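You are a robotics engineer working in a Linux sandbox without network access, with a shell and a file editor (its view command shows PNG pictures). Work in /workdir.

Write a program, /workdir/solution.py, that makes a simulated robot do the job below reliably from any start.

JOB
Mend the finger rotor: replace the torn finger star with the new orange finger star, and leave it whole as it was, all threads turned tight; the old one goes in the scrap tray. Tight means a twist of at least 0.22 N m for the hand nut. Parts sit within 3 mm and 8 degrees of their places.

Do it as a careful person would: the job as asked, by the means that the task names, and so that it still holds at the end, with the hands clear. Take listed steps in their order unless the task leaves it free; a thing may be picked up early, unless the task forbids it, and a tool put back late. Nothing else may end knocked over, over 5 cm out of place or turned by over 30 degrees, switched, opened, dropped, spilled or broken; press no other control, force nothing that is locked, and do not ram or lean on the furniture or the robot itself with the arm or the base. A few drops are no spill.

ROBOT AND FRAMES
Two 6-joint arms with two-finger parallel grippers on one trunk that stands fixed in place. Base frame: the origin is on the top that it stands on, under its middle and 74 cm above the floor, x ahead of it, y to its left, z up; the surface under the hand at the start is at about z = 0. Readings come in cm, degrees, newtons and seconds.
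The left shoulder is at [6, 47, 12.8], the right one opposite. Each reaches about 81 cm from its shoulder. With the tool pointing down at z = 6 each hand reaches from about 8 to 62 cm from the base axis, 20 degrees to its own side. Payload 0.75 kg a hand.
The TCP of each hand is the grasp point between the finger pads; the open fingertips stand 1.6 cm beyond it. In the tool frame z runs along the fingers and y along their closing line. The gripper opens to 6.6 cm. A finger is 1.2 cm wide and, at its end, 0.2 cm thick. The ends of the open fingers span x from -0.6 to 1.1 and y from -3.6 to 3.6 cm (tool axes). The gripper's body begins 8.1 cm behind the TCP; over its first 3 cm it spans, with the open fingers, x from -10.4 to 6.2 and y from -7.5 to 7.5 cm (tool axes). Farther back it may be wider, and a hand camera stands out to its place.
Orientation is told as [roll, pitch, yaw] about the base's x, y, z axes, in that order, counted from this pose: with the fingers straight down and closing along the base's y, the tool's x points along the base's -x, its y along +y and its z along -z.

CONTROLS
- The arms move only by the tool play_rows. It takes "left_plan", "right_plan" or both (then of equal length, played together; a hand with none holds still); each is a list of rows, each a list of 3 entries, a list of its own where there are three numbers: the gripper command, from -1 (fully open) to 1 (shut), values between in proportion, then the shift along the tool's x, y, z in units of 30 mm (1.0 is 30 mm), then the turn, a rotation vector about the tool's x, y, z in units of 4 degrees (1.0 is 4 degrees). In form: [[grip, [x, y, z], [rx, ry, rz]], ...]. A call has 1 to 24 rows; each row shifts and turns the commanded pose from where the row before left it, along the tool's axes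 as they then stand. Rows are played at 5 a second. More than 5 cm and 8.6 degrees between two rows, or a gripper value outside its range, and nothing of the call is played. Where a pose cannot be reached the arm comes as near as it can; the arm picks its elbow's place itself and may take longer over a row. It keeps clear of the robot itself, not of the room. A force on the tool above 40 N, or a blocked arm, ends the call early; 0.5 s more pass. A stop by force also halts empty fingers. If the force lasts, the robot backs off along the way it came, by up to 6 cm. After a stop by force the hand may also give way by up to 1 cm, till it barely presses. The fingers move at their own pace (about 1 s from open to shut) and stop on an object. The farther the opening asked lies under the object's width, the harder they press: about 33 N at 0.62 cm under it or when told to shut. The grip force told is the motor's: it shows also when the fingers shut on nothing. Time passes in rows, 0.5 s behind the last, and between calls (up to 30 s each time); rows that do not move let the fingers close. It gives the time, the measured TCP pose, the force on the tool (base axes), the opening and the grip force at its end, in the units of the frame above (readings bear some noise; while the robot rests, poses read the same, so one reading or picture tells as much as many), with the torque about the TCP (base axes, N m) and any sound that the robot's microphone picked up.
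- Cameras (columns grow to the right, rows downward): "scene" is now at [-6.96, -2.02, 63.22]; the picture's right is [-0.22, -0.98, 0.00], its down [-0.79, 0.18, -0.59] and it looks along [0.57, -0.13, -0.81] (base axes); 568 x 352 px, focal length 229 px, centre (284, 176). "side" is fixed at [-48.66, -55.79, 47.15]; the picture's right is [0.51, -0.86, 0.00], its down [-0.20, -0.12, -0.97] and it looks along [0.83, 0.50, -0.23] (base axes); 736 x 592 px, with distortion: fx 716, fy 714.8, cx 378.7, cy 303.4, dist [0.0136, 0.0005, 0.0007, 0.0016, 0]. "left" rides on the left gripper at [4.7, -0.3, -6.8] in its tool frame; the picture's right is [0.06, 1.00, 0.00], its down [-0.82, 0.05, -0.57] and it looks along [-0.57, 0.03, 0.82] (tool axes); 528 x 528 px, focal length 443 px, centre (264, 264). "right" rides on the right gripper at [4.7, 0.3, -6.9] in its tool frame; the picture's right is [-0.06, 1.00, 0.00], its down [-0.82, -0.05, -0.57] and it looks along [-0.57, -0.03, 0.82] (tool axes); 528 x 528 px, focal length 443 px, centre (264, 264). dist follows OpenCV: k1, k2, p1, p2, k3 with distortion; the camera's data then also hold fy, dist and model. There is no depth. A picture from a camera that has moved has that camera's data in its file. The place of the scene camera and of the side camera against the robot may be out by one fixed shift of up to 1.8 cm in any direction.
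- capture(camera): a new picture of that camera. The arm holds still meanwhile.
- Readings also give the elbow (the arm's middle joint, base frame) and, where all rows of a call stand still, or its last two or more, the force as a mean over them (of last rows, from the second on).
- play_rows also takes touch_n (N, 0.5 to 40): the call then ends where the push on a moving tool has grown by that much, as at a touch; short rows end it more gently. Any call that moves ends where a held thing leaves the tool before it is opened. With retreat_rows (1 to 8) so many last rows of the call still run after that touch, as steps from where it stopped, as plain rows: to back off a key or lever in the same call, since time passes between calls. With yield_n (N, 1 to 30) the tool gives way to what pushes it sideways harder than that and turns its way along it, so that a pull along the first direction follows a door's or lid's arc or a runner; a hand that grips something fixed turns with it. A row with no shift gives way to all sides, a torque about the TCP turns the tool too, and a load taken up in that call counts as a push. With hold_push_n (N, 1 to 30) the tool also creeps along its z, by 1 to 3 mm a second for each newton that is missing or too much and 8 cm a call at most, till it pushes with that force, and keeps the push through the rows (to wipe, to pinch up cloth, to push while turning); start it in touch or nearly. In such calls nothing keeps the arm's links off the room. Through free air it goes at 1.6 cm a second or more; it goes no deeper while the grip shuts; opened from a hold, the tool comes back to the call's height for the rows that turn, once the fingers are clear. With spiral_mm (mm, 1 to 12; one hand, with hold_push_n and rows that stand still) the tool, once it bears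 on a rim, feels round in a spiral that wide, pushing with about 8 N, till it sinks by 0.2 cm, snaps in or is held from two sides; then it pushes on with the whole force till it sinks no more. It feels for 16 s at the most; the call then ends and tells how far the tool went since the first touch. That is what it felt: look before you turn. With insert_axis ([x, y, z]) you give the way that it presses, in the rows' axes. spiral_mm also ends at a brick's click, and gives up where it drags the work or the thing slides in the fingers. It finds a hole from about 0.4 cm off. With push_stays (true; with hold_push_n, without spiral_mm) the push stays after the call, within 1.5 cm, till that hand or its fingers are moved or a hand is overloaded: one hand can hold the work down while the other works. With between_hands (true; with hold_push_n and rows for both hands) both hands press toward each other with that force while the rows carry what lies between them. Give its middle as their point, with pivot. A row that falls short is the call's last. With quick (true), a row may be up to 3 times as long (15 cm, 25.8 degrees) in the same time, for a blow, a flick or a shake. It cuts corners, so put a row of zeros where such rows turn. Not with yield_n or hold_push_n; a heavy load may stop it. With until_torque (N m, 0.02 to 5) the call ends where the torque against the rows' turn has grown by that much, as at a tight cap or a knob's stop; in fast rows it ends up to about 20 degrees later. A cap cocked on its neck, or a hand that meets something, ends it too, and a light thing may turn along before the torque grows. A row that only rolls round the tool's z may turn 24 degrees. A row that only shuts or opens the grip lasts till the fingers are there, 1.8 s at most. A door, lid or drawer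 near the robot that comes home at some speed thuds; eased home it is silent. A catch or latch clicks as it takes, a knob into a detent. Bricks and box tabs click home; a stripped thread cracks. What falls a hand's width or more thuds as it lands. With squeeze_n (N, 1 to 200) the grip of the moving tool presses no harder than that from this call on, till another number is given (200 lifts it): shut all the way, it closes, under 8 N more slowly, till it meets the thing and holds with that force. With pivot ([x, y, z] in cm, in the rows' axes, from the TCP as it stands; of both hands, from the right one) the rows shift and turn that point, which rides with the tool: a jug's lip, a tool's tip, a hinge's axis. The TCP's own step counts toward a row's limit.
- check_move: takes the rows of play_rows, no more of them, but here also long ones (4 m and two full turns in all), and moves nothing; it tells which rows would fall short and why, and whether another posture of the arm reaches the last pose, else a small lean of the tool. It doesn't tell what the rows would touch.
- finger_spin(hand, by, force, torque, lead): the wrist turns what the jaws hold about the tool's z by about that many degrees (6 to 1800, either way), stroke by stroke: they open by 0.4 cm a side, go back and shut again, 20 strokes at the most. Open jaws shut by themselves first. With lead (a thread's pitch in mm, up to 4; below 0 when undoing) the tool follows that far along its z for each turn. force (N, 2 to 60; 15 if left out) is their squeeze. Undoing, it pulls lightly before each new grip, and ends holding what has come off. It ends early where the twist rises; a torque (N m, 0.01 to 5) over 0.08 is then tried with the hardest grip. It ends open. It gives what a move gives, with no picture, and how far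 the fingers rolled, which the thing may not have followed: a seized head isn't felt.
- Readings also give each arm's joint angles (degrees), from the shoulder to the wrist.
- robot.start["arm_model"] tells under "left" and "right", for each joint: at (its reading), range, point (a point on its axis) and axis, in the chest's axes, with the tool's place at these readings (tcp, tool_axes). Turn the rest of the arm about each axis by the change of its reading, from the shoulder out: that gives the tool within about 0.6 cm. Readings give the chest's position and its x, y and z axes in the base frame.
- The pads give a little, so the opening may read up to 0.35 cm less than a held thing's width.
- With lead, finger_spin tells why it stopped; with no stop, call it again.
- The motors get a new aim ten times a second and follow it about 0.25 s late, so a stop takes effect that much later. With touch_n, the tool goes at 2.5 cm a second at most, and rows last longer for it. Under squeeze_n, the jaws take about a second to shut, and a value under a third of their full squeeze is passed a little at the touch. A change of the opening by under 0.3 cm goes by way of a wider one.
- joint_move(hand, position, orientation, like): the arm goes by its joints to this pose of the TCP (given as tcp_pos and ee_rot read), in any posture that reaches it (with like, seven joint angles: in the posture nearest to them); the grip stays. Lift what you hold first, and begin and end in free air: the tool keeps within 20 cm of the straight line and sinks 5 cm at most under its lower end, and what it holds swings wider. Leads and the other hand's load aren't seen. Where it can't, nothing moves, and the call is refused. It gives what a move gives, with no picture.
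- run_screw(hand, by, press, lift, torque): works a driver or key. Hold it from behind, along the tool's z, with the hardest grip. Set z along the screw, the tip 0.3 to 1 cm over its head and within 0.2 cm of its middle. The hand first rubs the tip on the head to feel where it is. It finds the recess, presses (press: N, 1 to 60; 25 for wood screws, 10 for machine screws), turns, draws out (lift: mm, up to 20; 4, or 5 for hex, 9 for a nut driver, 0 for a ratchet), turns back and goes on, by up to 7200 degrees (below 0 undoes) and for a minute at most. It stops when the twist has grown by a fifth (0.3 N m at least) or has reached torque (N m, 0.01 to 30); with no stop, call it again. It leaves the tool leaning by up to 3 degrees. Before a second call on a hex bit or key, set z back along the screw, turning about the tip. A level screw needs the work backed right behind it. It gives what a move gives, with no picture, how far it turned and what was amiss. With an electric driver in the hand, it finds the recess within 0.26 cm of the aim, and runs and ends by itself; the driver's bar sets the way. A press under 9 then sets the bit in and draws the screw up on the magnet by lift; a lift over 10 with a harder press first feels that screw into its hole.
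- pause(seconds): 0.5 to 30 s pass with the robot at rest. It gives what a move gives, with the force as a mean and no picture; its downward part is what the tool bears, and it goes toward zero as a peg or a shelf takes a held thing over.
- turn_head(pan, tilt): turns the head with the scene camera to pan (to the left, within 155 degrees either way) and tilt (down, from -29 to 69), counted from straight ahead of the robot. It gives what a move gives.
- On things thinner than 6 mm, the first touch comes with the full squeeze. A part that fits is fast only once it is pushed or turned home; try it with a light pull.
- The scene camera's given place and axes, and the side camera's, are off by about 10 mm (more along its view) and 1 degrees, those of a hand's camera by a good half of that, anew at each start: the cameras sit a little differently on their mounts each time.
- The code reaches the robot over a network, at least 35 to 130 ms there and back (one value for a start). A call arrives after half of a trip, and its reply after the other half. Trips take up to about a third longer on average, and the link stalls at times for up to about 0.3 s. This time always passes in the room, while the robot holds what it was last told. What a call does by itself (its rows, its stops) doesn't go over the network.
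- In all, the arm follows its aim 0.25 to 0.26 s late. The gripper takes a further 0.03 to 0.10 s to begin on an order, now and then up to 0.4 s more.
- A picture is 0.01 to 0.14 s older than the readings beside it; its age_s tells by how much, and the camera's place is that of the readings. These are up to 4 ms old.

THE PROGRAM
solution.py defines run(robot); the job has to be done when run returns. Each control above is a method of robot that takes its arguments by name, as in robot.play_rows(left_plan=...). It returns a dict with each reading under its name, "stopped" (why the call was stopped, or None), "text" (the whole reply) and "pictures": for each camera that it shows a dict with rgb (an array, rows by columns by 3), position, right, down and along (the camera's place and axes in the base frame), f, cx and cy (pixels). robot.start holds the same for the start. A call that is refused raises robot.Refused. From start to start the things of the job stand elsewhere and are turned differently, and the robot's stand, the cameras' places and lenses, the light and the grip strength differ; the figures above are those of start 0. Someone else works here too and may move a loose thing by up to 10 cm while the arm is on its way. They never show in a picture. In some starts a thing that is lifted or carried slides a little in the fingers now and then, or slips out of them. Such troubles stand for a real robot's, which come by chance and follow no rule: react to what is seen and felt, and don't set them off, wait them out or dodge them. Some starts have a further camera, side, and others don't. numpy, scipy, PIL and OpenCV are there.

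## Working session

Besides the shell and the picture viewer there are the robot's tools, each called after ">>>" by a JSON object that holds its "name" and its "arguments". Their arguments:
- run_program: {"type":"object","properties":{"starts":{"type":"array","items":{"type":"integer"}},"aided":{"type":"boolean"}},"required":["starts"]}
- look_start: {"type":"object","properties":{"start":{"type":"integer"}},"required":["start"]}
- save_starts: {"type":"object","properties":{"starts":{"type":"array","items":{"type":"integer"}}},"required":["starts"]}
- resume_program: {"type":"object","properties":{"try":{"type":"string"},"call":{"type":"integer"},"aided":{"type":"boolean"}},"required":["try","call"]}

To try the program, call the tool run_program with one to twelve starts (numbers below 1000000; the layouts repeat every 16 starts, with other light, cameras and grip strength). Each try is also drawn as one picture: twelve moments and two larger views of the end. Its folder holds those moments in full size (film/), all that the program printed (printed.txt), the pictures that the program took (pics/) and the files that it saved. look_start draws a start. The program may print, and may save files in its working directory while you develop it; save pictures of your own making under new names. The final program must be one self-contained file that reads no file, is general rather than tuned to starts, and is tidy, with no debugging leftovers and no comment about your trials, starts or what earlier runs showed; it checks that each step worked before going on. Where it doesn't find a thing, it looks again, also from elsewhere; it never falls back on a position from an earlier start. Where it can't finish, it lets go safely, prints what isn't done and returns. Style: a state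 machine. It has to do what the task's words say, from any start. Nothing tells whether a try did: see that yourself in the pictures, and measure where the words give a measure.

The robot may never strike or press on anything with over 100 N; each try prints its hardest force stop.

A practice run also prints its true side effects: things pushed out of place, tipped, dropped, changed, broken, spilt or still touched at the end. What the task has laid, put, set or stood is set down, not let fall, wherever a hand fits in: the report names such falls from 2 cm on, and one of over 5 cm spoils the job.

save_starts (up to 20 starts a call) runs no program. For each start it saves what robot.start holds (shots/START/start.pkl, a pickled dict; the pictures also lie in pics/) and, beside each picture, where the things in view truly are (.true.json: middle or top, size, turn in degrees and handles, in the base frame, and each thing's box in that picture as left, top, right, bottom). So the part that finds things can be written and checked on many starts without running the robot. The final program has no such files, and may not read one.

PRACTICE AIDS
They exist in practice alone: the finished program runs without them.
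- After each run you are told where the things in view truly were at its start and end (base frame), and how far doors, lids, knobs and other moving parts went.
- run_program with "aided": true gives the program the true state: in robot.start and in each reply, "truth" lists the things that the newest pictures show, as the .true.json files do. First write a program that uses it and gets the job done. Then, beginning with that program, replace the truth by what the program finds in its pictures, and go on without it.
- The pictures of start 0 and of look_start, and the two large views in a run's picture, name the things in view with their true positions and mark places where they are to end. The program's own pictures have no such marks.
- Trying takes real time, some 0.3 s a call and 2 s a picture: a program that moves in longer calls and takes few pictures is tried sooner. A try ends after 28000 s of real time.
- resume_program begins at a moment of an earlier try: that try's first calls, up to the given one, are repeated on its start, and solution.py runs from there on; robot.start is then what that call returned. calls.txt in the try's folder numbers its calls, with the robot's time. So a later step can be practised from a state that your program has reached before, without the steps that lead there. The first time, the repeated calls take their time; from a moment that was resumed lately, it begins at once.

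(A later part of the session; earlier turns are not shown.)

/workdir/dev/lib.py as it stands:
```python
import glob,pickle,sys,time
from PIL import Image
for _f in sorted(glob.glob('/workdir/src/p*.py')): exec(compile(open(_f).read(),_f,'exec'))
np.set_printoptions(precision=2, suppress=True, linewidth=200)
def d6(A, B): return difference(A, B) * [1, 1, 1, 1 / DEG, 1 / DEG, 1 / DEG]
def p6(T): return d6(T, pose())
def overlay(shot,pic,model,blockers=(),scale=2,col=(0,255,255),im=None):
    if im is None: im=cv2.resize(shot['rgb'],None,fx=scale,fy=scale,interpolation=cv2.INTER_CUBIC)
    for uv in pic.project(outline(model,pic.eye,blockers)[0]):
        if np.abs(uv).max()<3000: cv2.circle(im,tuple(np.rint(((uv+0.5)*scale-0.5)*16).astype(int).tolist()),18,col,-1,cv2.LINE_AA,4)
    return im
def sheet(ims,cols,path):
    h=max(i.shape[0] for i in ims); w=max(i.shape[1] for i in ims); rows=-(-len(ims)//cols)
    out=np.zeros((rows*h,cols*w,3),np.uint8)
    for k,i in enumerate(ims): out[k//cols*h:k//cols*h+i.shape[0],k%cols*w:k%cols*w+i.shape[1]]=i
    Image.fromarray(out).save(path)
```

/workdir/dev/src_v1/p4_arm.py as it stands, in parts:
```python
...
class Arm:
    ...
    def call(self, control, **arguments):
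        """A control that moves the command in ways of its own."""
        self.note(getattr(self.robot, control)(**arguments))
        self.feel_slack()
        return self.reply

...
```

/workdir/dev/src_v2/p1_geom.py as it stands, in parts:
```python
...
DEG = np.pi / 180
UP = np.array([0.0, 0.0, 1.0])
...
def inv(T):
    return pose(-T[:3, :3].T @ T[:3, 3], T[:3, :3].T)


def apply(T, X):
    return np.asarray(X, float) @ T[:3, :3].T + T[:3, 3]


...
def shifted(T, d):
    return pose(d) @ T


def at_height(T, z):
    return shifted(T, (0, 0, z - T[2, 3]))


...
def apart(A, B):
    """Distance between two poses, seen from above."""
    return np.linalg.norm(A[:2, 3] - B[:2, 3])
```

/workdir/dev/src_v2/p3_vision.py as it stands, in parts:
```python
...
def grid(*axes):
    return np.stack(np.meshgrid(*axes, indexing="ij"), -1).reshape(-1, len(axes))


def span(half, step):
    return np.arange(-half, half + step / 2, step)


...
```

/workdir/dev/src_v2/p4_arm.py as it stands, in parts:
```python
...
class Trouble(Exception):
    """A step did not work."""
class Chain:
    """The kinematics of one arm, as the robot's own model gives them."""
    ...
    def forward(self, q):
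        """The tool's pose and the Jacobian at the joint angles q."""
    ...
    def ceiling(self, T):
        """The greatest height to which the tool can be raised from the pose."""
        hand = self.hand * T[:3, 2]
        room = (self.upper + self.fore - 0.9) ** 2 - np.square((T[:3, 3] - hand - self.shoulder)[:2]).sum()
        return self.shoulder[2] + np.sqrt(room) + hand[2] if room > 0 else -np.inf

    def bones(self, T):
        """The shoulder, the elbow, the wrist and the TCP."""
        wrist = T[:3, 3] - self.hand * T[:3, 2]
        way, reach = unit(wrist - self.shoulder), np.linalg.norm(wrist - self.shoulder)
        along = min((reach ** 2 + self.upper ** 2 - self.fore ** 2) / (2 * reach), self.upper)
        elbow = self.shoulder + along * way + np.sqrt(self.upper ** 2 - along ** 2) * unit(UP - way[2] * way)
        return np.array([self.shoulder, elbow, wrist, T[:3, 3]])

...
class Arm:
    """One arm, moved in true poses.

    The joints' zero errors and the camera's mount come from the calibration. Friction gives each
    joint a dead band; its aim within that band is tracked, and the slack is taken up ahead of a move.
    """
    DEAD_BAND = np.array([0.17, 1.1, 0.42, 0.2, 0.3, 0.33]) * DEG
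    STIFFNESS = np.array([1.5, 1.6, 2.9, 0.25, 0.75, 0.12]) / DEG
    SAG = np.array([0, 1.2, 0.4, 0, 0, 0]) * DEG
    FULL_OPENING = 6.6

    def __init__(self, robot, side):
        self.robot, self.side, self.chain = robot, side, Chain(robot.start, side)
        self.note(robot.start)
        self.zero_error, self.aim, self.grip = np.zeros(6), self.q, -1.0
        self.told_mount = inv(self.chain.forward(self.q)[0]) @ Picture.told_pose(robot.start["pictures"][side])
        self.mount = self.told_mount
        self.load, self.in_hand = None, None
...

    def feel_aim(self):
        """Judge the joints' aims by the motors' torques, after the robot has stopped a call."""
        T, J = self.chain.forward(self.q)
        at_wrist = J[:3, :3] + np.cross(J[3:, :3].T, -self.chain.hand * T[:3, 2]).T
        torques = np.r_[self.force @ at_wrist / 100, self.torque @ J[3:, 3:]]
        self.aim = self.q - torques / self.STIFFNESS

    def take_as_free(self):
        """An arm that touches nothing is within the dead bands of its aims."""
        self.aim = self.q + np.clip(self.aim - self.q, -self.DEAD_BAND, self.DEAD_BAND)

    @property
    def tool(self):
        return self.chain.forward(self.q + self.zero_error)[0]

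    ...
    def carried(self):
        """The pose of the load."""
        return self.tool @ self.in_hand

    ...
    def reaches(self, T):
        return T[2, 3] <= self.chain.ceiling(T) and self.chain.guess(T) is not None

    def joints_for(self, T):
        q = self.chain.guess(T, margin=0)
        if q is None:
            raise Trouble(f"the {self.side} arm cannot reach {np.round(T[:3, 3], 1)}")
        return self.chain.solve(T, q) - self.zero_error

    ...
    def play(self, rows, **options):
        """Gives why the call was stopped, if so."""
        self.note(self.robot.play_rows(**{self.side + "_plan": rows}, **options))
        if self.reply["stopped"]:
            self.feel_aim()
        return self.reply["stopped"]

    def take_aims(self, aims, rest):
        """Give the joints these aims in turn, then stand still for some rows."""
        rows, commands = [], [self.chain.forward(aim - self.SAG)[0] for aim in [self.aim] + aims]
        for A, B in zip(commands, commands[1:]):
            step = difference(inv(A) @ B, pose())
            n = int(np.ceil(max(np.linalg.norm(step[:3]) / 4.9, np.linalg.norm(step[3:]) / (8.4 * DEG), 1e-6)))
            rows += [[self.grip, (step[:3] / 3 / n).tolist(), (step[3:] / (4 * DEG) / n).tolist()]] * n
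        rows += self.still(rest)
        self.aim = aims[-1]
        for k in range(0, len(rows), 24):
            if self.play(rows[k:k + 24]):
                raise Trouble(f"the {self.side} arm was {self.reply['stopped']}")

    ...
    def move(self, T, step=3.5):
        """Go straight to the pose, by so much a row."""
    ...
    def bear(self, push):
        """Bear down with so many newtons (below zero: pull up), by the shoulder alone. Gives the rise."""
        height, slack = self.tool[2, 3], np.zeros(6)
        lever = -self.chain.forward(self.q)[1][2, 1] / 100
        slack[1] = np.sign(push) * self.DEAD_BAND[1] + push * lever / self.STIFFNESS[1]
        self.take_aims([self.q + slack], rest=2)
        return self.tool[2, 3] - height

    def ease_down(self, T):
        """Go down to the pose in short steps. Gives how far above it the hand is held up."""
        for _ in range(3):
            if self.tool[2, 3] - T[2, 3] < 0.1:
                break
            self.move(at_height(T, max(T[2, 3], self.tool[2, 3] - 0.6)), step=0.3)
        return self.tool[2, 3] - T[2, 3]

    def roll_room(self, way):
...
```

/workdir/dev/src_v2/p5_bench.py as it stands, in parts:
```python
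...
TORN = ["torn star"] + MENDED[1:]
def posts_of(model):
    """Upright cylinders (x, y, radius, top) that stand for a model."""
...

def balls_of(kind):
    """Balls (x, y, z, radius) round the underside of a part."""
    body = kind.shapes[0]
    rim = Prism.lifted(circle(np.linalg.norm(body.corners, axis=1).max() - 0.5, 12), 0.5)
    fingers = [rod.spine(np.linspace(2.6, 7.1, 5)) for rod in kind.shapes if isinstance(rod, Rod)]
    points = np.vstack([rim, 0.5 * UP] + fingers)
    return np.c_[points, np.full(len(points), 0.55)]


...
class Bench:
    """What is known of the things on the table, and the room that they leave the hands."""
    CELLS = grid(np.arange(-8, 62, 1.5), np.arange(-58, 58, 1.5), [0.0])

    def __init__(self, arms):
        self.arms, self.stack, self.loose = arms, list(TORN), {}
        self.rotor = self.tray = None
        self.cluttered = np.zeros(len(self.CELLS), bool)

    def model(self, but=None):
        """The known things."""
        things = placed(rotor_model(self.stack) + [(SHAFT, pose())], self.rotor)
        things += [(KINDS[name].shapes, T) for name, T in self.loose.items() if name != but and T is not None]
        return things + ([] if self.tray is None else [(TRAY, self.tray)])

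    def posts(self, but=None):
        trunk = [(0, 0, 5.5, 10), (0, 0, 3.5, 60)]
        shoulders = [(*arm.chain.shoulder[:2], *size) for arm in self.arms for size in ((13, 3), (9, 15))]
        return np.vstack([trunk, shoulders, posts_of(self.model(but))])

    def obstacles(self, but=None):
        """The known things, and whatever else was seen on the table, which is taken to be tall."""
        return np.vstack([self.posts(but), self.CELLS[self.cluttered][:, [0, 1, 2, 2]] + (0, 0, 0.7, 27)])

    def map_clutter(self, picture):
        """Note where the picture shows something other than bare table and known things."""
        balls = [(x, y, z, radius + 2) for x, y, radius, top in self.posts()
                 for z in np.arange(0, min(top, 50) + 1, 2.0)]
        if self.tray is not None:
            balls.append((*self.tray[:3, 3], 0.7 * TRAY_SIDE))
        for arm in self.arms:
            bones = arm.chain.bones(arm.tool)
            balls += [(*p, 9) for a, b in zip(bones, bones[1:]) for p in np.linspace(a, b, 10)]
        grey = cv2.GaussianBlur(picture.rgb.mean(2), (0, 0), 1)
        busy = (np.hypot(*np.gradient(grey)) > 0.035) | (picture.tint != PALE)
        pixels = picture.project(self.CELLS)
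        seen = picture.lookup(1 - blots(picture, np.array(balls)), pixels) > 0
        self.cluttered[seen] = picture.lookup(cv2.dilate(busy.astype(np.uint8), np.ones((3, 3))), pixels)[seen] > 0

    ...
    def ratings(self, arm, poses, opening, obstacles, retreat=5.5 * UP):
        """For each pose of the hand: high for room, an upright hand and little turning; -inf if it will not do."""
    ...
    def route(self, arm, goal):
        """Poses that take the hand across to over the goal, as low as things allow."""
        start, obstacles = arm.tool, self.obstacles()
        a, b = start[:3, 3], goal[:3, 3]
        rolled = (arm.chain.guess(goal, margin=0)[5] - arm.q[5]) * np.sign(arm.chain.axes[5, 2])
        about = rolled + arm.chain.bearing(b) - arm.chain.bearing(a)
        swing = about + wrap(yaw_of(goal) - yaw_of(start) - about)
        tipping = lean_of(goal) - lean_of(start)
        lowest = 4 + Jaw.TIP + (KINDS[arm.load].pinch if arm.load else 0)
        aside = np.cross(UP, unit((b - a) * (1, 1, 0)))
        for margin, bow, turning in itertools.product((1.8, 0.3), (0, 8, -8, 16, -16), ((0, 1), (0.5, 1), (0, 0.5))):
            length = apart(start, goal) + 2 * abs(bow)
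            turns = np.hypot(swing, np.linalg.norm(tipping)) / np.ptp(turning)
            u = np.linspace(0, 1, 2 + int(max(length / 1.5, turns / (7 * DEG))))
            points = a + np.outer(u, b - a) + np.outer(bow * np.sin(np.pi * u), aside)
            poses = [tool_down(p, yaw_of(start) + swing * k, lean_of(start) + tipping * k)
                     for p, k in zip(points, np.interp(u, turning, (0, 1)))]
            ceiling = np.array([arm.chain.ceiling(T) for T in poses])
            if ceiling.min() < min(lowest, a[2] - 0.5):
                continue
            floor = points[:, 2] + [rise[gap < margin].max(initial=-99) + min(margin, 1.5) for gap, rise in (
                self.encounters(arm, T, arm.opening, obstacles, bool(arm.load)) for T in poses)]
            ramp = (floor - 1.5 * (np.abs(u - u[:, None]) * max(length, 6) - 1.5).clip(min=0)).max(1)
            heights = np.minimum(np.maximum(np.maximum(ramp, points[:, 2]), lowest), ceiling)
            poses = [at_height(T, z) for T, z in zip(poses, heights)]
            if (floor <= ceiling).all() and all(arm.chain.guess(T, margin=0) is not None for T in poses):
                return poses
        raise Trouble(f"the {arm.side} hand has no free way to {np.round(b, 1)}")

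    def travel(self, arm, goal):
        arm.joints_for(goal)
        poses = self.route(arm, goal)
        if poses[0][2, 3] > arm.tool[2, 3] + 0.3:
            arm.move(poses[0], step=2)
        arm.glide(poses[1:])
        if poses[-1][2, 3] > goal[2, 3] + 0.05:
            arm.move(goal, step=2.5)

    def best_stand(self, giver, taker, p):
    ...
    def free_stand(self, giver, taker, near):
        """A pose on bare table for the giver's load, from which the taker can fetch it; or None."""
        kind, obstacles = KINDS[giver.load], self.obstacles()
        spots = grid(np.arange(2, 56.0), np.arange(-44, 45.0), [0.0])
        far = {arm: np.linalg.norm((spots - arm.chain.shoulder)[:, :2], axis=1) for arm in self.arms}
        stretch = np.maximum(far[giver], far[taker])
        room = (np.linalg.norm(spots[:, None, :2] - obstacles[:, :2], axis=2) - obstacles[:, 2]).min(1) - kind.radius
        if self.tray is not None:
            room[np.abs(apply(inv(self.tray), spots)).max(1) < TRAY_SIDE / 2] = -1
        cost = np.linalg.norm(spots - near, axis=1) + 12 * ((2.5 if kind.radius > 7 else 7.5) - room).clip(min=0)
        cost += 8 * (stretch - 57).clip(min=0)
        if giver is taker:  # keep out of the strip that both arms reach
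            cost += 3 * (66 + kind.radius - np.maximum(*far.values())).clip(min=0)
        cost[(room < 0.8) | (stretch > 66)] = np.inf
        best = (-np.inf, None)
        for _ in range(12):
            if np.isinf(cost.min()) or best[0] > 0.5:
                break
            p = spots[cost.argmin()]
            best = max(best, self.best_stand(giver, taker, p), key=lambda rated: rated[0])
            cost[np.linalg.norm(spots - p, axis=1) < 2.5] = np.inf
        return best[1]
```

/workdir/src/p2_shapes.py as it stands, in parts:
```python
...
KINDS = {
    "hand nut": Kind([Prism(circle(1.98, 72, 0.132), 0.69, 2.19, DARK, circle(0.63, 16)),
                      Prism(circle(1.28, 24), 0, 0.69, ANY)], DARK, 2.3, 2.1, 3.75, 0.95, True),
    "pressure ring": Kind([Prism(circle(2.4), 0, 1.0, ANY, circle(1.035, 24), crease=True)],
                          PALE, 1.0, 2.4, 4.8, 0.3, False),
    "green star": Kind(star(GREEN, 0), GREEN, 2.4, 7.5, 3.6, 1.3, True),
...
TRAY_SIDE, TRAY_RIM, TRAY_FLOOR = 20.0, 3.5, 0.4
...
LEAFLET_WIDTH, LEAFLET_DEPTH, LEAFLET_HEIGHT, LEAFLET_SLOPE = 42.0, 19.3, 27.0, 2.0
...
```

```bash
cd /workdir; cat > dev/t20.py <<'E'
exec(open('/workdir/dev/lib.py').read())
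rec=pickle.load(open('dev/d1.pkl','rb'))+pickle.load(open('dev/d2.pkl','rb'))
print(len(rec))
B=Arm.DEAD_BAND
for j in range(6):
    X=[];Y=[]
    for r in rec:
        p=np.r_[r['q0'][j],r['path'][:,j]]; d=np.diff(p)
        if len(d)>8 or abs(p[-1]-p[0])<0.3*DEG or abs(p[-1]-p[0])>12*DEG or not (np.all(d>-0.01*DEG) or np.all(d<0.01*DEG)): continue
        if r['F'][2]>8 or r['p'][2]<2.5: continue
        X.append([(r['felt'][j]-r['tracked'][j])/DEG,np.sign(d.sum()),1,r['tracked'][j]/DEG]); Y.append((r['q1'][j]-p[-1])/DEG)
    X,Y=np.array(X),np.array(Y)
    for cols in ([1,2],[0,1,2],[0,1,2,3]):
        c=np.linalg.lstsq(X[:,cols],Y,rcond=None)[0]; print(j,len(Y),'rms %.2f'%Y.std(),cols,c,'res %.2f'%(Y-X[:,cols]@c).std())
big=[r for r in rec if abs(r['err'][2])>0.6]
for r in big[:60]: print(r['run'],r['k'],r['side'],r['load'],len(r['path']),r['p'],r['err'][:3],'dq',(r['q1']-r['path'][-1])[[1,2,4]]/DEG,'tr %.1f felt %.1f'%(r['tracked'][1]/DEG,r['felt'][1]/DEG))
E
python3 dev/t20.py
```

```text
1484
0 72 rms 0.25 [1, 2] [0.02 0.01] res 0.25
0 72 rms 0.25 [0, 1, 2] [ 0.3   0.03 -0.  ] res 0.22
0 72 rms 0.25 [0, 1, 2, 3] [ 0.33 -0.01 -0.03  0.43] res 0.21
1 572 rms 0.44 [1, 2] [-0.04  0.01] res 0.44
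1 572 rms 0.44 [0, 1, 2] [0.41 0.   0.12] res 0.37
1 572 rms 0.44 [0, 1, 2, 3] [ 0.41 -0.    0.11  0.04] res 0.37
2 764 rms 0.41 [1, 2] [-0.03  0.06] res 0.41
2 764 rms 0.41 [0, 1, 2] [ 0.41 -0.02  0.05] res 0.39
2 764 rms 0.41 [0, 1, 2, 3] [ 0.44 -0.04  0.04  0.21] res 0.38
3 209 rms 0.21 [1, 2] [0.02 0.04] res 0.21
3 209 rms 0.21 [0, 1, 2] [0.08 0.04 0.04] res 0.21
3 209 rms 0.21 [0, 1, 2, 3] [ 0.04  0.05  0.03 -0.16] res 0.21
4 763 rms 0.32 [1, 2] [ 0.07 -0.06] res 0.31
4 763 rms 0.32 [0, 1, 2] [ 0.31  0.07 -0.04] res 0.30
4 763 rms 0.32 [0, 1, 2, 3] [ 0.37  0.05 -0.03  0.18] res 0.29
5 242 rms 0.31 [1, 2] [ 0.1  -0.04] res 0.29
5 242 rms 0.31 [0, 1, 2] [ 0.02  0.1  -0.04] res 0.29
5 242 rms 0.31 [0, 1, 2, 3] [ 0.03  0.1  -0.04  0.05] res 0.29
013_start0 7 right None 13 [13.77  0.27 23.72] [ 0.23 -0.05 -0.77] dq [ 0.06  1.44 -0.84] tr -1.0 felt -1.1
013_start0 150 left torn star 1 [ 12.03 -10.03   6.05] [ 0.03 -0.03 -0.95] dq [ 0.89  0.12 -0.5 ] tr 0.3 felt 1.1
013_start0 153 left torn star 1 [ 11.96 -10.13   3.45] [-0.04 -0.13  0.65] dq [-0.29 -0.67  0.56] tr 1.0 felt -0.1
013_start0 207 left new star 4 [11.94 -9.8   6.03] [-0.08  0.2  -1.03] dq [ 0.29  1.41 -0.9 ] tr 1.1 felt 2.1
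013_start0 222 left None 6 [23.58  5.24 23.33] [-0.03  0.18 -0.67] dq [-0.25  1.68 -0.92] tr 1.1 felt -0.3
013_start0 225 left None 10 [26.16 33.82  8.32] [ 0.13 -0.16  0.67] dq [-1.03 -0.52  0.6 ] tr 1.0 felt 0.1
013_start3 103 left pressure ring 11 [15.04 21.14  8.07] [0.03 0.11 0.63] dq [-1.44  0.15  0.36] tr 1.0 felt 0.4
013_start3 126 left None 3 [38.72 19.69  8.02] [-0.22 -0.35 -0.71] dq [ 1.01 -0.1  -0.24] tr 1.1 felt -0.0
013_start3 131 left None 8 [23.87  0.3  14.9 ] [ 0.01  0.15 -0.81] dq [ 0.52  0.66 -0.24] tr 0.1 felt 0.9
013_start3 145 left None 10 [23.58  0.26 23.44] [-0.05  0.07 -1.06] dq [-1.04  3.96 -2.44] tr -0.5 felt -1.0
013_start3 170 right torn star 4 [9.79 9.62 5.63] [-0.14 -0.4  -1.51] dq [ 0.7   1.55 -0.66] tr -1.0 felt 0.2
013_start3 188 right new star 3 [35.16 -6.68  3.4 ] [-0.05 -0.11 -0.7 ] dq [ 0.78  0.03 -0.07] tr 0.5 felt 1.9
013_start3 199 right None 3 [40.54 -3.03  6.96] [-0.44 -0.05 -1.41] dq [ 1.07  0.71 -0.12] tr 1.1 felt 4.9
013_start3 201 right None 16 [ 29.82 -46.99  28.69] [-0.21 -0.01  0.66] dq [-1.06 -0.47  0.07] tr -1.1 felt -1.7
013_start3 205 left None 3 [40.79 -1.96  5.15] [-0.29  0.22 -0.65] dq [ 0.09  0.96 -0.13] tr 0.6 felt 1.0
013_start3 210 left new star 4 [41.01 -2.03  6.14] [-0.09  0.11 -1.1 ] dq [ 0.96  0.11 -0.06] tr 0.5 felt 1.1
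013_start3 213 left new star 16 [29.65 41.07  7.79] [ 0.02 -0.12  0.79] dq [-2.    0.14  0.29] tr 1.1 felt -0.4
013_start3 230 left new star 16 [23.6   0.05 23.66] [-0.05 -0.11 -0.62] dq [ 0.32  0.67 -0.43] tr -0.7 felt -1.3
013_start3 310 left pressure ring 1 [23.77 -0.2  21.59] [ 0.09 -0.3  -1.6 ] dq [ 1.64  0.29 -0.32] tr -0.7 felt 0.6
013_start3 346 left None 1 [23.62  0.18 22.63] [ 0.01 -0.02  0.72] dq [-0.62 -0.33 -0.12] tr -0.2 felt -1.4
013_start3 367 left None 1 [23.67  0.13 22.05] [ 0.01 -0.01  0.65] dq [-0.04 -1.19  0.78] tr 0.7 felt -0.0
013_start4 7 right None 13 [13.14  0.53 23.89] [-0.34  0.15 -0.61] dq [ 0.76 -0.05  0.18] tr 1.0 felt 0.7
013_start4 9 right None 14 [29.25 -4.06 23.84] [-0.03  0.06 -0.65] dq [0.65 0.2  0.15] tr 0.3 felt 0.7
013_start4 17 left None 13 [29.56  8.99 24.36] [-0.02 -0.02 -0.64] dq [ 0.31  0.78 -0.41] tr 1.1 felt 0.7
013_start4 129 left None 3 [38.7  19.09  7.83] [-0.25  0.11 -0.65] dq [ 0.47  0.59 -0.29] tr 1.1 felt 0.2
013_start4 159 left torn star 13 [40.02  2.99 12.48] [ 0.11  0.08 -0.62] dq [ 0.4   0.44 -0.37] tr 0.4 felt 0.6
013_start4 160 left torn star 3 [39.84  3.05  5.6 ] [-0.07  0.13 -1.48] dq [ 1.27  0.47 -0.53] tr 0.7 felt 0.6
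013_start4 167 left None 3 [39.79  3.32  6.95] [-0.11  0.41 -1.42] dq [ 0.9   1.04 -0.24] tr 1.1 felt 4.1
013_start4 171 right None 17 [40.12  2.66  8.01] [ 0.11  0.1  -0.61] dq [ 1.69 -2.12  1.34] tr 0.6 felt 0.1
013_start4 173 right None 2 [39.8   2.37  4.22] [-0.08 -0.08 -1.46] dq [ 1.45 -0.04 -0.24] tr -0.6 felt 0.9
013_start4 180 right torn star 1 [39.73  2.21  9.03] [ 0.08 -0.05  0.65] dq [-0.56 -0.17  0.3 ] tr -0.6 felt -2.1
013_start4 181 right torn star 13 [ 29.78 -35.12   8.71] [0.09 0.19 0.96] dq [-2.1   0.04  0.07] tr -0.5 felt -1.7
013_start4 201 left new star 4 [ 15.82 -11.43   6.29] [ 0.02  0.17 -0.65] dq [ 0.79 -0.38  0.67] tr 0.8 felt 1.1
013_start4 204 left new star 27 [30.74 42.82  7.85] [ 0.28 -0.18  0.65] dq [-0.89 -0.56  0.29] tr -1.1 felt -2.0
013_start6 148 left torn star 2 [11.96 -9.93  4.89] [-0.04  0.04 -2.13] dq [ 2.15 -0.06 -0.51] tr -1.0 felt 1.1
013_start6 180 right None 9 [ 37.1  -11.66   7.69] [-0.1   0.14 -0.8 ] dq [ 1.06 -0.13 -0.17] tr -1.0 felt -1.2
013_start6 182 right None 2 [ 36.9  -11.53   4.81] [-0.16  0.09 -0.85] dq [ 1.17 -0.2  -0.04] tr 0.0 felt 0.7
013_start6 207 left None 3 [12.52 -9.92  4.79] [-0.24  0.11 -0.91] dq [ 0.7   0.39 -0.28] tr 0.1 felt 0.8
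013_start8 7 right None 13 [14.47  0.02 23.87] [-0.05  0.11 -0.63] dq [ 0.5   0.43 -0.28] tr -1.1 felt -0.9
013_start8 149 left torn star 20 [40.04  2.94 11.82] [ 0.09 -0.09 -0.63] dq [ 1.04 -0.71  0.24] tr 0.7 felt 0.5
013_start8 167 right torn star 4 [40.17  2.42  6.22] [ 0.02 -0.19 -0.72] dq [ 0.24  0.87 -0.56] tr 0.5 felt 0.7
013_start8 170 right torn star 14 [ 29.27 -35.42   8.76] [-0.04  0.18  0.86] dq [-2.02  0.05  0.26] tr -0.1 felt -0.7
013_start8 205 left new star 4 [11.87 -9.76  6.29] [-0.03  0.24 -0.72] dq [ 0.05  1.31 -0.63] tr 1.2 felt 1.3
013_start9 7 right None 13 [12.93  0.59 23.85] [-0.3   0.12 -0.65] dq [ 0.55  0.39 -0.15] tr 0.9 felt 0.7
013_start9 152 left torn star 1 [11.94 -9.82  6.22] [-0.06  0.06 -0.8 ] dq [ 0.91 -0.23  0.15] tr 0.5 felt 1.0
013_start9 197 left new star 2 [33.18 -5.64  3.05] [ 0.    0.1  -0.82] dq [ 0.77  0.03 -0.14] tr -1.0 felt -0.1
013_start9 211 right None 3 [33.86 -7.    7.92] [-0.35  0.05 -0.67] dq [ 0.66  0.22 -0.  ] tr 0.5 felt 0.8
013_start9 220 right new star 4 [34.43 -7.13  6.48] [ 0.14 -0.03 -0.67] dq [ 1.12 -0.57  0.31] tr 0.4 felt 0.6
013_start10 17 left None 13 [28.98  8.57 24.37] [-0.09 -0.06 -0.63] dq [ 0.31  0.75 -0.39] tr 0.8 felt 0.6
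013_start10 82 left hand nut 14 [26.25 21.8  11.96] [ 0.19 -0.18  0.73] dq [-0.71 -0.66  0.36] tr 1.1 felt 0.5
013_start10 99 left pressure ring 10 [14.05 22.71  9.73] [ 0.02 -0.3   0.79] dq [-1.22 -0.5   0.24] tr 1.0 felt 0.4
013_start10 136 left spacer 12 [25.28 33.71  7.1 ] [ 0.24 -0.28  0.78] dq [-1.19 -0.65  0.53] tr 1.1 felt 0.7
013_start10 155 left torn star 1 [ 11.93 -10.03   6.35] [-0.07  0.04 -0.83] dq [ 1.01 -0.34  0.16] tr 0.9 felt 0.8
013_start10 162 left None 3 [11.95 -9.92  7.87] [-0.05  0.14 -0.6 ] dq [ 0.34  0.5  -0.1 ] tr 0.9 felt 0.5
013_start10 193 left new star 3 [36.7   1.37  3.38] [-0.14  0.18 -0.7 ] dq [0.71 0.01 0.29] tr 0.3 felt 1.2
013_start10 210 left None 12 [25.24 33.74  8.29] [ 0.05 -0.27  0.61] dq [-1.29 -0.15  0.04] tr 0.9 felt 0.4
013_start10 288 left pressure ring 13 [22.94  5.08 22.52] [-0.09 -0.06 -0.66] dq [0.67 0.24 0.06] tr -0.9 felt -1.0
013_start11 83 left hand nut 14 [26.52 22.89 10.51] [ 0.49 -0.11  0.62] dq [-0.29 -0.98  0.51] tr 1.0 felt 0.7
013_start11 197 left None 3 [12.43 -9.78  3.5 ] [-0.23  0.22 -2.16] dq [ 2.17 -0.   -0.16] tr -1.1 felt 0.8
013_start11 205 left new star 1 [23.73  5.34 25.08] [-0.    0.34  0.64] dq [-1.36  0.83 -0.51] tr 0.4 felt -1.7
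```

```bash
cd /workdir; cat > dev/t21.py <<'E'
exec(open('/workdir/dev/lib.py').read())
rec=pickle.load(open('dev/d1.pkl','rb'))+pickle.load(open('dev/d2.pkl','rb'))
log=pickle.load(open('runs/013_start0/log.pkl','rb')); ch={s:Chain(log[0][2],s) for s in('left','right')}
def lev(side,q):
    c=ch[side]; T=c.forward(q)[0]; b=c.bones(T); return np.linalg.norm((b-b[0])[1:,:2],axis=1)*np.sign((b-b[0])[1:,:2]@(b[2]-b[0])[:2])/100
for j in (1,2,4):
    X=[];Y=[];G=[]
    for r in rec:
        p=np.r_[r['q0'][j],r['path'][:,j]]; d=np.diff(p)
        tail=d[-3:]
        if abs(tail.sum())<0.3*DEG or not (np.all(tail>-0.01*DEG) or np.all(tail<0.01*DEG)): continue
        if r['F'][2]>8 or r['p'][2]<2.5: continue
        dl=lev(r['side'],r['path'][-1])-lev(r['side'],r['q0'])
        X.append([np.clip(r['felt'][j]-r['tracked'][j],-2.5*DEG,2.5*DEG)/DEG,np.sign(tail.sum()),1,dl[0],dl[1],d[-1]/DEG]); Y.append((r['q1'][j]-p[-1])/DEG); G.append((r['run'],r['side']))
    X,Y=np.array(X),np.array(Y)
    for cols in ([1,2],[1,2,4],[1,2,3,4],[0,1,2,4],[0,1,2,3,4,5]):
        c=np.linalg.lstsq(X[:,cols],Y,rcond=None)[0]; print(j,len(Y),'rms %.2f'%Y.std(),cols,c,'res %.2f'%(Y-X[:,cols]@c).std(),'max %.1f'%np.abs(Y-X[:,cols]@c).max())
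    if j==1:
        for g in sorted(set(G)):
            m=np.array([x==g for x in G]); c=np.linalg.lstsq(X[m][:,[0,1,2,4]],Y[m],rcond=None)[0]; print('   ',g,m.sum(),c)
# felt after the move against direction
for j in range(6):
    F=[(np.sign(np.diff(np.r_[r['q0'][j],r['path'][:,j]])[-2:].sum()),r['felt2'][j]/DEG,lev(r['side'],r['q1'])[1]) for r in rec if abs(np.diff(np.r_[r['q0'][j],r['path'][:,j]])[-2:].sum())>1*DEG and r['F'][2]<8]
    F=np.array(F); print(j,[(int((F[:,0]==s).sum()),F[F[:,0]==s,1].mean().round(2),F[F[:,0]==s,1].std().round(2)) for s in(-1,1)])
E
python3 dev/t21.py
```

```text
1 892 rms 0.51 [1, 2] [ 0.09 -0.01] res 0.50 max 3.0
1 892 rms 0.51 [1, 2, 4] [ 0.   -0.    2.33] res 0.45 max 2.3
1 892 rms 0.51 [1, 2, 3, 4] [-0.01  0.    1.86  0.68] res 0.45 max 2.3
1 892 rms 0.51 [0, 1, 2, 4] [0.36 0.02 0.1  2.36] res 0.41 max 2.3
1 892 rms 0.51 [0, 1, 2, 3, 4, 5] [ 0.36  0.01  0.11  2.22  0.46 -0.01] res 0.41 max 2.3
    ('013_start0', 'left') 87 [ 0.32 -0.    0.07  1.69]
    ('013_start0', 'right') 21 [0.35 0.14 0.02 2.37]
    ('013_start10', 'left') 91 [0.39 0.14 0.06 2.03]
    ('013_start10', 'right') 12 [ 0.33  0.44 -0.13  1.37]
    ('013_start11', 'left') 86 [ 0.46 -0.01  0.2   2.9 ]
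    ('013_start11', 'right') 19 [0.46 0.19 0.14 1.57]
    ('013_start3', 'left') 103 [ 0.54 -0.17  0.18  2.94]
    ('013_start3', 'right') 17 [0.49 0.19 0.1  2.03]
    ('013_start4', 'left') 96 [0.28 0.03 0.07 1.85]
    ('013_start4', 'right') 13 [0.69 0.14 0.24 4.32]
    ('013_start6', 'left') 82 [0.36 0.07 0.1  2.26]
    ('013_start6', 'right') 19 [0.62 0.16 0.04 3.02]
    ('013_start8', 'left') 90 [0.16 0.02 0.01 2.51]
    ('013_start8', 'right') 23 [0.47 0.15 0.08 3.41]
    ('013_start9', 'left') 113 [ 0.29 -0.03  0.07  1.2 ]
    ('013_start9', 'right') 20 [0.5  0.04 0.29 3.5 ]
2 1139 rms 0.53 [1, 2] [-0.05  0.03] res 0.53 max 5.8
2 1139 rms 0.53 [1, 2, 4] [-0.05  0.03  0.23] res 0.53 max 5.8
2 1139 rms 0.53 [1, 2, 3, 4] [-0.04  0.03 -1.18  1.33] res 0.53 max 5.8
2 1139 rms 0.53 [0, 1, 2, 4] [ 0.41 -0.03  0.04  0.33] res 0.51 max 5.7
2 1139 rms 0.53 [0, 1, 2, 3, 4, 5] [ 0.43  0.03  0.02 -1.96  1.68 -0.03] res 0.51 max 5.9
4 1153 rms 0.35 [1, 2] [ 0.06 -0.04] res 0.34 max 2.5
4 1153 rms 0.35 [1, 2, 4] [ 0.06 -0.04 -0.29] res 0.34 max 2.4
4 1153 rms 0.35 [1, 2, 3, 4] [ 0.05 -0.04 -1.45  1.06] res 0.34 max 2.4
4 1153 rms 0.35 [0, 1, 2, 4] [ 0.29  0.05 -0.03 -0.29] res 0.33 max 2.4
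4 1153 rms 0.35 [0, 1, 2, 3, 4, 5] [ 0.28  0.1  -0.03 -1.99  1.79 -0.03] res 0.33 max 2.2
0 [(135, np.float64(-0.13), np.float64(0.13)), (132, np.float64(0.11), np.float64(0.16))]
1 [(229, np.float64(-1.3), np.float64(0.31)), (408, np.float64(0.71), np.float64(0.22))]
2 [(443, np.float64(-0.48), np.float64(0.14)), (532, np.float64(0.38), np.float64(0.13))]
3 [(9, np.float64(-0.21), np.float64(0.08)), (9, np.float64(0.12), np.float64(0.17))]
4 [(550, np.float64(-0.3), np.float64(0.1)), (407, np.float64(0.3), np.float64(0.09))]
5 [(203, np.float64(-0.13), np.float64(0.21)), (105, np.float64(0.13), np.float64(0.22))]
```

```bash
cd /workdir; python3 - <<'E'
import pickle,numpy as np
for s in range(12):
    log=pickle.load(open(f'runs/013_start{s}/log.pkl','rb'))
    last={}; out=[]
    for k,(n,kw,r) in enumerate(log):
        if n not in('capture','start'): continue
        for t in r.get('truth',[]):
            c=np.array(t['centre'])
            if 'star' in t['name'] and abs(c[0]-23.5)<.3 and c[2]>3: continue
            if t['name'] in ('spacer',) and abs(c[0]-23.5)<.3: continue
            if t['name'] in last and np.linalg.norm(c-last[t['name']][1])>2 and c[2]<14 and last[t['name']][1][2]<14 and abs(c[2]-last[t['name']][1][2])<0.3 and (c[2]<2 or t['name'] in('leaflet','filter screen','grease box')):
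                out.append((t['name'],last[t['name']][0],k,last[t['name']][1].tolist(),c.tolist()))
            last[t['name']]=(k,c)
    print(s,out)
E
```

```text
Traceback (most recent call last):
  File "<stdin>", line 8, in <module>
KeyError: 'centre'
```

```bash
cd /workdir; cat > dev/moved.py <<'E'
import pickle,sys,numpy as np
for run in sys.argv[1:]:
    log=pickle.load(open(f'{run}/log.pkl','rb'))
    last={}; out=[]
    for k,(n,kw,r) in enumerate(log):
        if n not in('capture','start'): continue
        for t in r.get('truth',[]):
            if 'centre' not in t: continue
            c=np.array(t['centre'])
            if c[2]>2 and t['name'] not in('leaflet','filter screen','grease box'):
                if abs(c[0]-23.5)>.3 or c[2]>10: last.pop(t['name'],None) if t['name'] in last and abs(c[0]-23.5)>.3 else None
                continue
            if t['name'] in last and np.linalg.norm(c-last[t['name']][1])>0.8:
                out.append((t['name'],last[t['name']][0],k,last[t['name']][1].tolist(),c.tolist()))
            last[t['name']]=(k,c)
    print(run,out)
E
python3 dev/moved.py runs/013_start*
```

```text
runs/013_start0 []
runs/013_start1 [('scrap tray', 167, 170, [29.0, -35.0, 1.8], [18.9, -48.3, 1.8]), ('leaflet', 167, 170, [55.2, -23.3, 13.3], [49.9, -50.5, 13.3]), ('filter screen', 156, 170, [44.5, -55.0, 2.9], [42.0, -57.9, 2.9]), ('leaflet', 170, 173, [49.9, -50.5, 13.3], [50.6, -51.1, 13.3]), ('leaflet', 175, 177, [50.6, -51.1, 13.3], [50.4, -53.0, 14.2]), ('leaflet', 177, 179, [50.4, -53.0, 14.2], [50.5, -51.9, 13.5]), ('scrap tray', 179, 185, [18.6, -48.6, 1.8], [18.2, -49.3, 1.8])]
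runs/013_start10 [('pressure ring', 260, 265, [14.4, 23.0, 0.5], [15.5, 22.7, 0.5])]
runs/013_start11 []
runs/013_start2 []
runs/013_start3 []
runs/013_start4 []
runs/013_start5 [('leaflet', 182, 186, [56.9, -22.7, 13.3], [57.9, -35.9, 13.3])]
runs/013_start6 []
runs/013_start7 []
runs/013_start8 []
runs/013_start9 [('orange finger star', 190, 201, [33.5, -6.4, 1.2], [34.3, -7.3, 1.2]), ('hand nut', 331, 335, [27.6, 21.8, 1.2], [27.1, 20.6, 1.2])]
```

```bash
cd /workdir; python3 - <<'E'
def sub(p,pairs):
    s=open(p).read()
    for a,b in pairs:
        assert s.count(a)==1,(p,a,s.count(a))
        s=s.replace(a,b)
    open(p,'w').write(s)

sub('src/p4_arm.py',[
('''    SAG = np.array([0, 1.2, 0.4, 0, 0, 0]) * DEG
''','''    FELT_SHARE = np.array([0.3, 0.45, 0.4, 0, 0.3, 0])
    FELT_BIAS = np.array([0, -0.3, 0, 0, 0, 0]) * DEG
'''),
('''    def feel_aim(self):
        """Judge the joints' aims by the motors' torques, after the robot has stopped a call."""
        T, J = self.chain.forward(self.q)
        at_wrist = J[:3, :3] + np.cross(J[3:, :3].T, -self.chain.hand * T[:3, 2]).T
        torques = np.r_[self.force @ at_wrist / 100, self.torque @ J[3:, 3:]]
        self.aim = self.q - torques / self.STIFFNESS

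    def take_as_free(self):
        """An arm that touches nothing is within the dead bands of its aims."""
        self.aim = self.q + np.clip(self.aim - self.q, -self.DEAD_BAND, self.DEAD_BAND)
''','''    def felt_slack(self):
        """How far the joints' aims lie from their angles, judged by the motors' torques."""
        T, J = self.chain.forward(self.q)
        at_wrist = J[:3, :3] + np.cross(J[3:, :3].T, -self.chain.hand * T[:3, 2]).T
        return -np.r_[self.force @ at_wrist / 100, self.torque @ J[3:, 3:]] / self.STIFFNESS - self.FELT_BIAS

    def take_as_free(self):
        """An arm that touches nothing is within the dead bands of its aims."""
        tracked, felt = np.clip([self.aim - self.q, self.felt_slack()], -self.DEAD_BAND, self.DEAD_BAND)
        self.aim = self.q + tracked + self.FELT_SHARE * (felt - tracked)

    def command_for(self, aim):
        """The pose to command so that the joints, which sag under the arm's weight, take this aim."""
        shoulder, _, wrist, _ = self.chain.bones(self.chain.forward(aim)[0])
        sag = np.array([0, 0.15 + 0.023 * np.hypot(*(wrist - shoulder)[:2]), 0.4, 0, 0, 0]) * DEG
        return self.chain.forward(aim - sag)[0]
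'''),
('''            self.feel_aim()
''','''            self.aim = self.q + self.felt_slack()
'''),
('[self.chain.forward(aim - self.SAG)[0] for aim in [self.aim] + aims]','[self.command_for(aim) for aim in [self.aim] + aims]'),
('''    def ease_down(self, T):
        """Go down to the pose in short steps. Gives how far above it the hand is held up."""
        for _ in range(3):
            if self.tool[2, 3] - T[2, 3] < 0.1:
                break
            self.move(at_height(T, max(T[2, 3], self.tool[2, 3] - 0.6)), step=0.3)
        return self.tool[2, 3] - T[2, 3]
''','''    def sink_to(self, height, step):
        """Lower the load straight down till its underside is at this height."""
        self.move(shifted(self.tool, (height - self.carried[2, 3]) * UP), step)

    def touch_down(self, height):
        """Bear down lightly till the load stands at about this height, and take the push off again."""
        for _ in range(4):
            if self.bear(3) > -0.1 or self.carried[2, 3] < height + 0.05:
                break
        self.bear(0)
'''),
('''        room = (self.upper + self.fore - 0.9) ** 2 - np.square((T[:3, 3] - hand - self.shoulder)[:2]).sum()
        return self.shoulder[2] + np.sqrt(room) + hand[2] if room > 0 else -np.inf
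''','''        room = (self.upper + self.fore - 0.9) ** 2 - np.square((T[:3, 3] - hand - self.shoulder)[:2]).sum()
        return self.shoulder[2] + np.sqrt(room) + hand[2] if room > 0 else -np.inf
'''),
])

sub('src/p5_bench.py',[
('''def balls_of(kind):''','''def leaflet_posts(T):
    """Upright cylinders that stand for the leaflet, which leans back from its lower edge."""
    foot = grid(np.arange(0, LEAFLET_DEPTH + 1, 2.0), span(LEAFLET_WIDTH / 2, 2.1), [0.0])
    tops = np.minimum(LEAFLET_SLOPE * (foot[:, 0] + 1.5), LEAFLET_HEIGHT)
    return np.c_[apply(T, foot)[:, :2], np.full(len(foot), 2.2), tops]


def balls_of(kind):'''),
('''    CELLS = grid(np.arange(-8, 62, 1.5), np.arange(-58, 58, 1.5), [0.0])

    def __init__(self, arms):
        self.arms, self.stack, self.loose = arms, list(TORN), {}
        self.rotor = self.tray = None
        self.cluttered = np.zeros(len(self.CELLS), bool)
''','''    CELLS = grid(np.arange(0, 62, 1.5), np.arange(-58, 58, 1.5), [0.0])

    def __init__(self, arms):
        self.arms, self.stack = arms, list(TORN)
        self.loose = {}  # the poses of the parts on the table; None for one that is missing
        self.last_seen = {}
        self.rotor = self.tray = self.leaflet = None
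        self.cluttered = np.zeros(len(self.CELLS), bool)

    def note_part(self, name, T):
        self.loose[name] = self.last_seen[name] = T
        self.cluttered &= np.linalg.norm(self.CELLS - T[:3, 3], axis=1) > KINDS[name].radius + 4.5

    def is_vacant(self, T, name):
        """Whether a part seen at T cannot be the rotor or another part that is known."""
        others = [S for other, S in self.loose.items() if other != name and S is not None]
        return all(apart(T, S) > 3 for S in others) and apart(T, self.rotor) > 6

    def in_tray(self, name):
        T = self.loose.get(name)
        return T is not None and apart(T, self.tray) < 4.5 and T[2, 3] < TRAY_FLOOR + 1
'''),
('''        return np.vstack([trunk, shoulders, posts_of(self.model(but))])

    def obstacles(self, but=None):
        """The known things, and whatever else was seen on the table, which is taken to be tall."""
        return np.vstack([self.posts(but), self.CELLS[self.cluttered][:, [0, 1, 2, 2]] + (0, 0, 0.7, 27)])
''','''        leaflet = [] if self.leaflet is None else [leaflet_posts(self.leaflet)]
        return np.vstack([trunk, shoulders, posts_of(self.model(but))] + leaflet)

    def obstacles(self, but=None):
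        """The known things, and whatever else was seen on the table."""
        top = LEAFLET_HEIGHT if self.leaflet is None else 9
        return np.vstack([self.posts(but), self.CELLS[self.cluttered][:, [0, 1, 2, 2]] + (0, 0, 0.7, top)])
'''),
('''        balls = [(x, y, z, radius + 2) for x, y, radius, top in self.posts()
                 for z in np.arange(0, min(top, 50) + 1, 2.0)]
        if self.tray is not None:
            balls.append((*self.tray[:3, 3], 0.7 * TRAY_SIDE))
''','''        balls = [(x, y, z, radius + 2) for x, y, radius, top in self.posts() if top < 30
                 for z in np.arange(0, top + 1, 2.0)]
        balls.append((*self.tray[:3, 3], 0.6 * TRAY_SIDE))
'''),
('''        """Poses that take the hand across to over the goal, as low as things allow."""''',
 '''        """Poses that take the hand across to over the goal, as low as things allow; or None."""'''),
('''            if ceiling.min() < min(lowest, a[2] - 0.5):
''','''            if ceiling.min() < min(lowest, a[2] - 0.5):
'''),
('''                return poses
        raise Trouble(f"the {arm.side} hand has no free way to {np.round(b, 1)}")

    def travel(self, arm, goal):
        arm.joints_for(goal)
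        poses = self.route(arm, goal)
''','''                return poses
        return None

    def can_go(self, arm, T):
        rating, = self.ratings(arm, [T], arm.opening, self.obstacles(), retreat=0 * UP)
        return np.isfinite(rating) and self.route(arm, T) is not None

    def travel(self, arm, goal):
        poses = self.route(arm, goal) if arm.reaches(goal) else None
        if poses is None:
            raise Trouble(f"the {arm.side} hand has no free way to {np.round(goal[:3, 3], 1)}")
'''),
('''        if self.tray is not None:
            room[np.abs(apply(inv(self.tray), spots)).max(1) < TRAY_SIDE / 2] = -1
''','''        room[np.abs(apply(inv(self.tray), spots)).max(1) < TRAY_SIDE / 2] = -1
'''),
])
sub('src/p2_shapes.py',[('PALE, 1.0, 2.4, 4.8, 0.3, False)','PALE, 1.0, 2.4, 4.8, 0.35, False)')])
E
grep -n "invalid\|Warn" runs/013_start*/printed.txt | head -5
```

```text
(no output)
```

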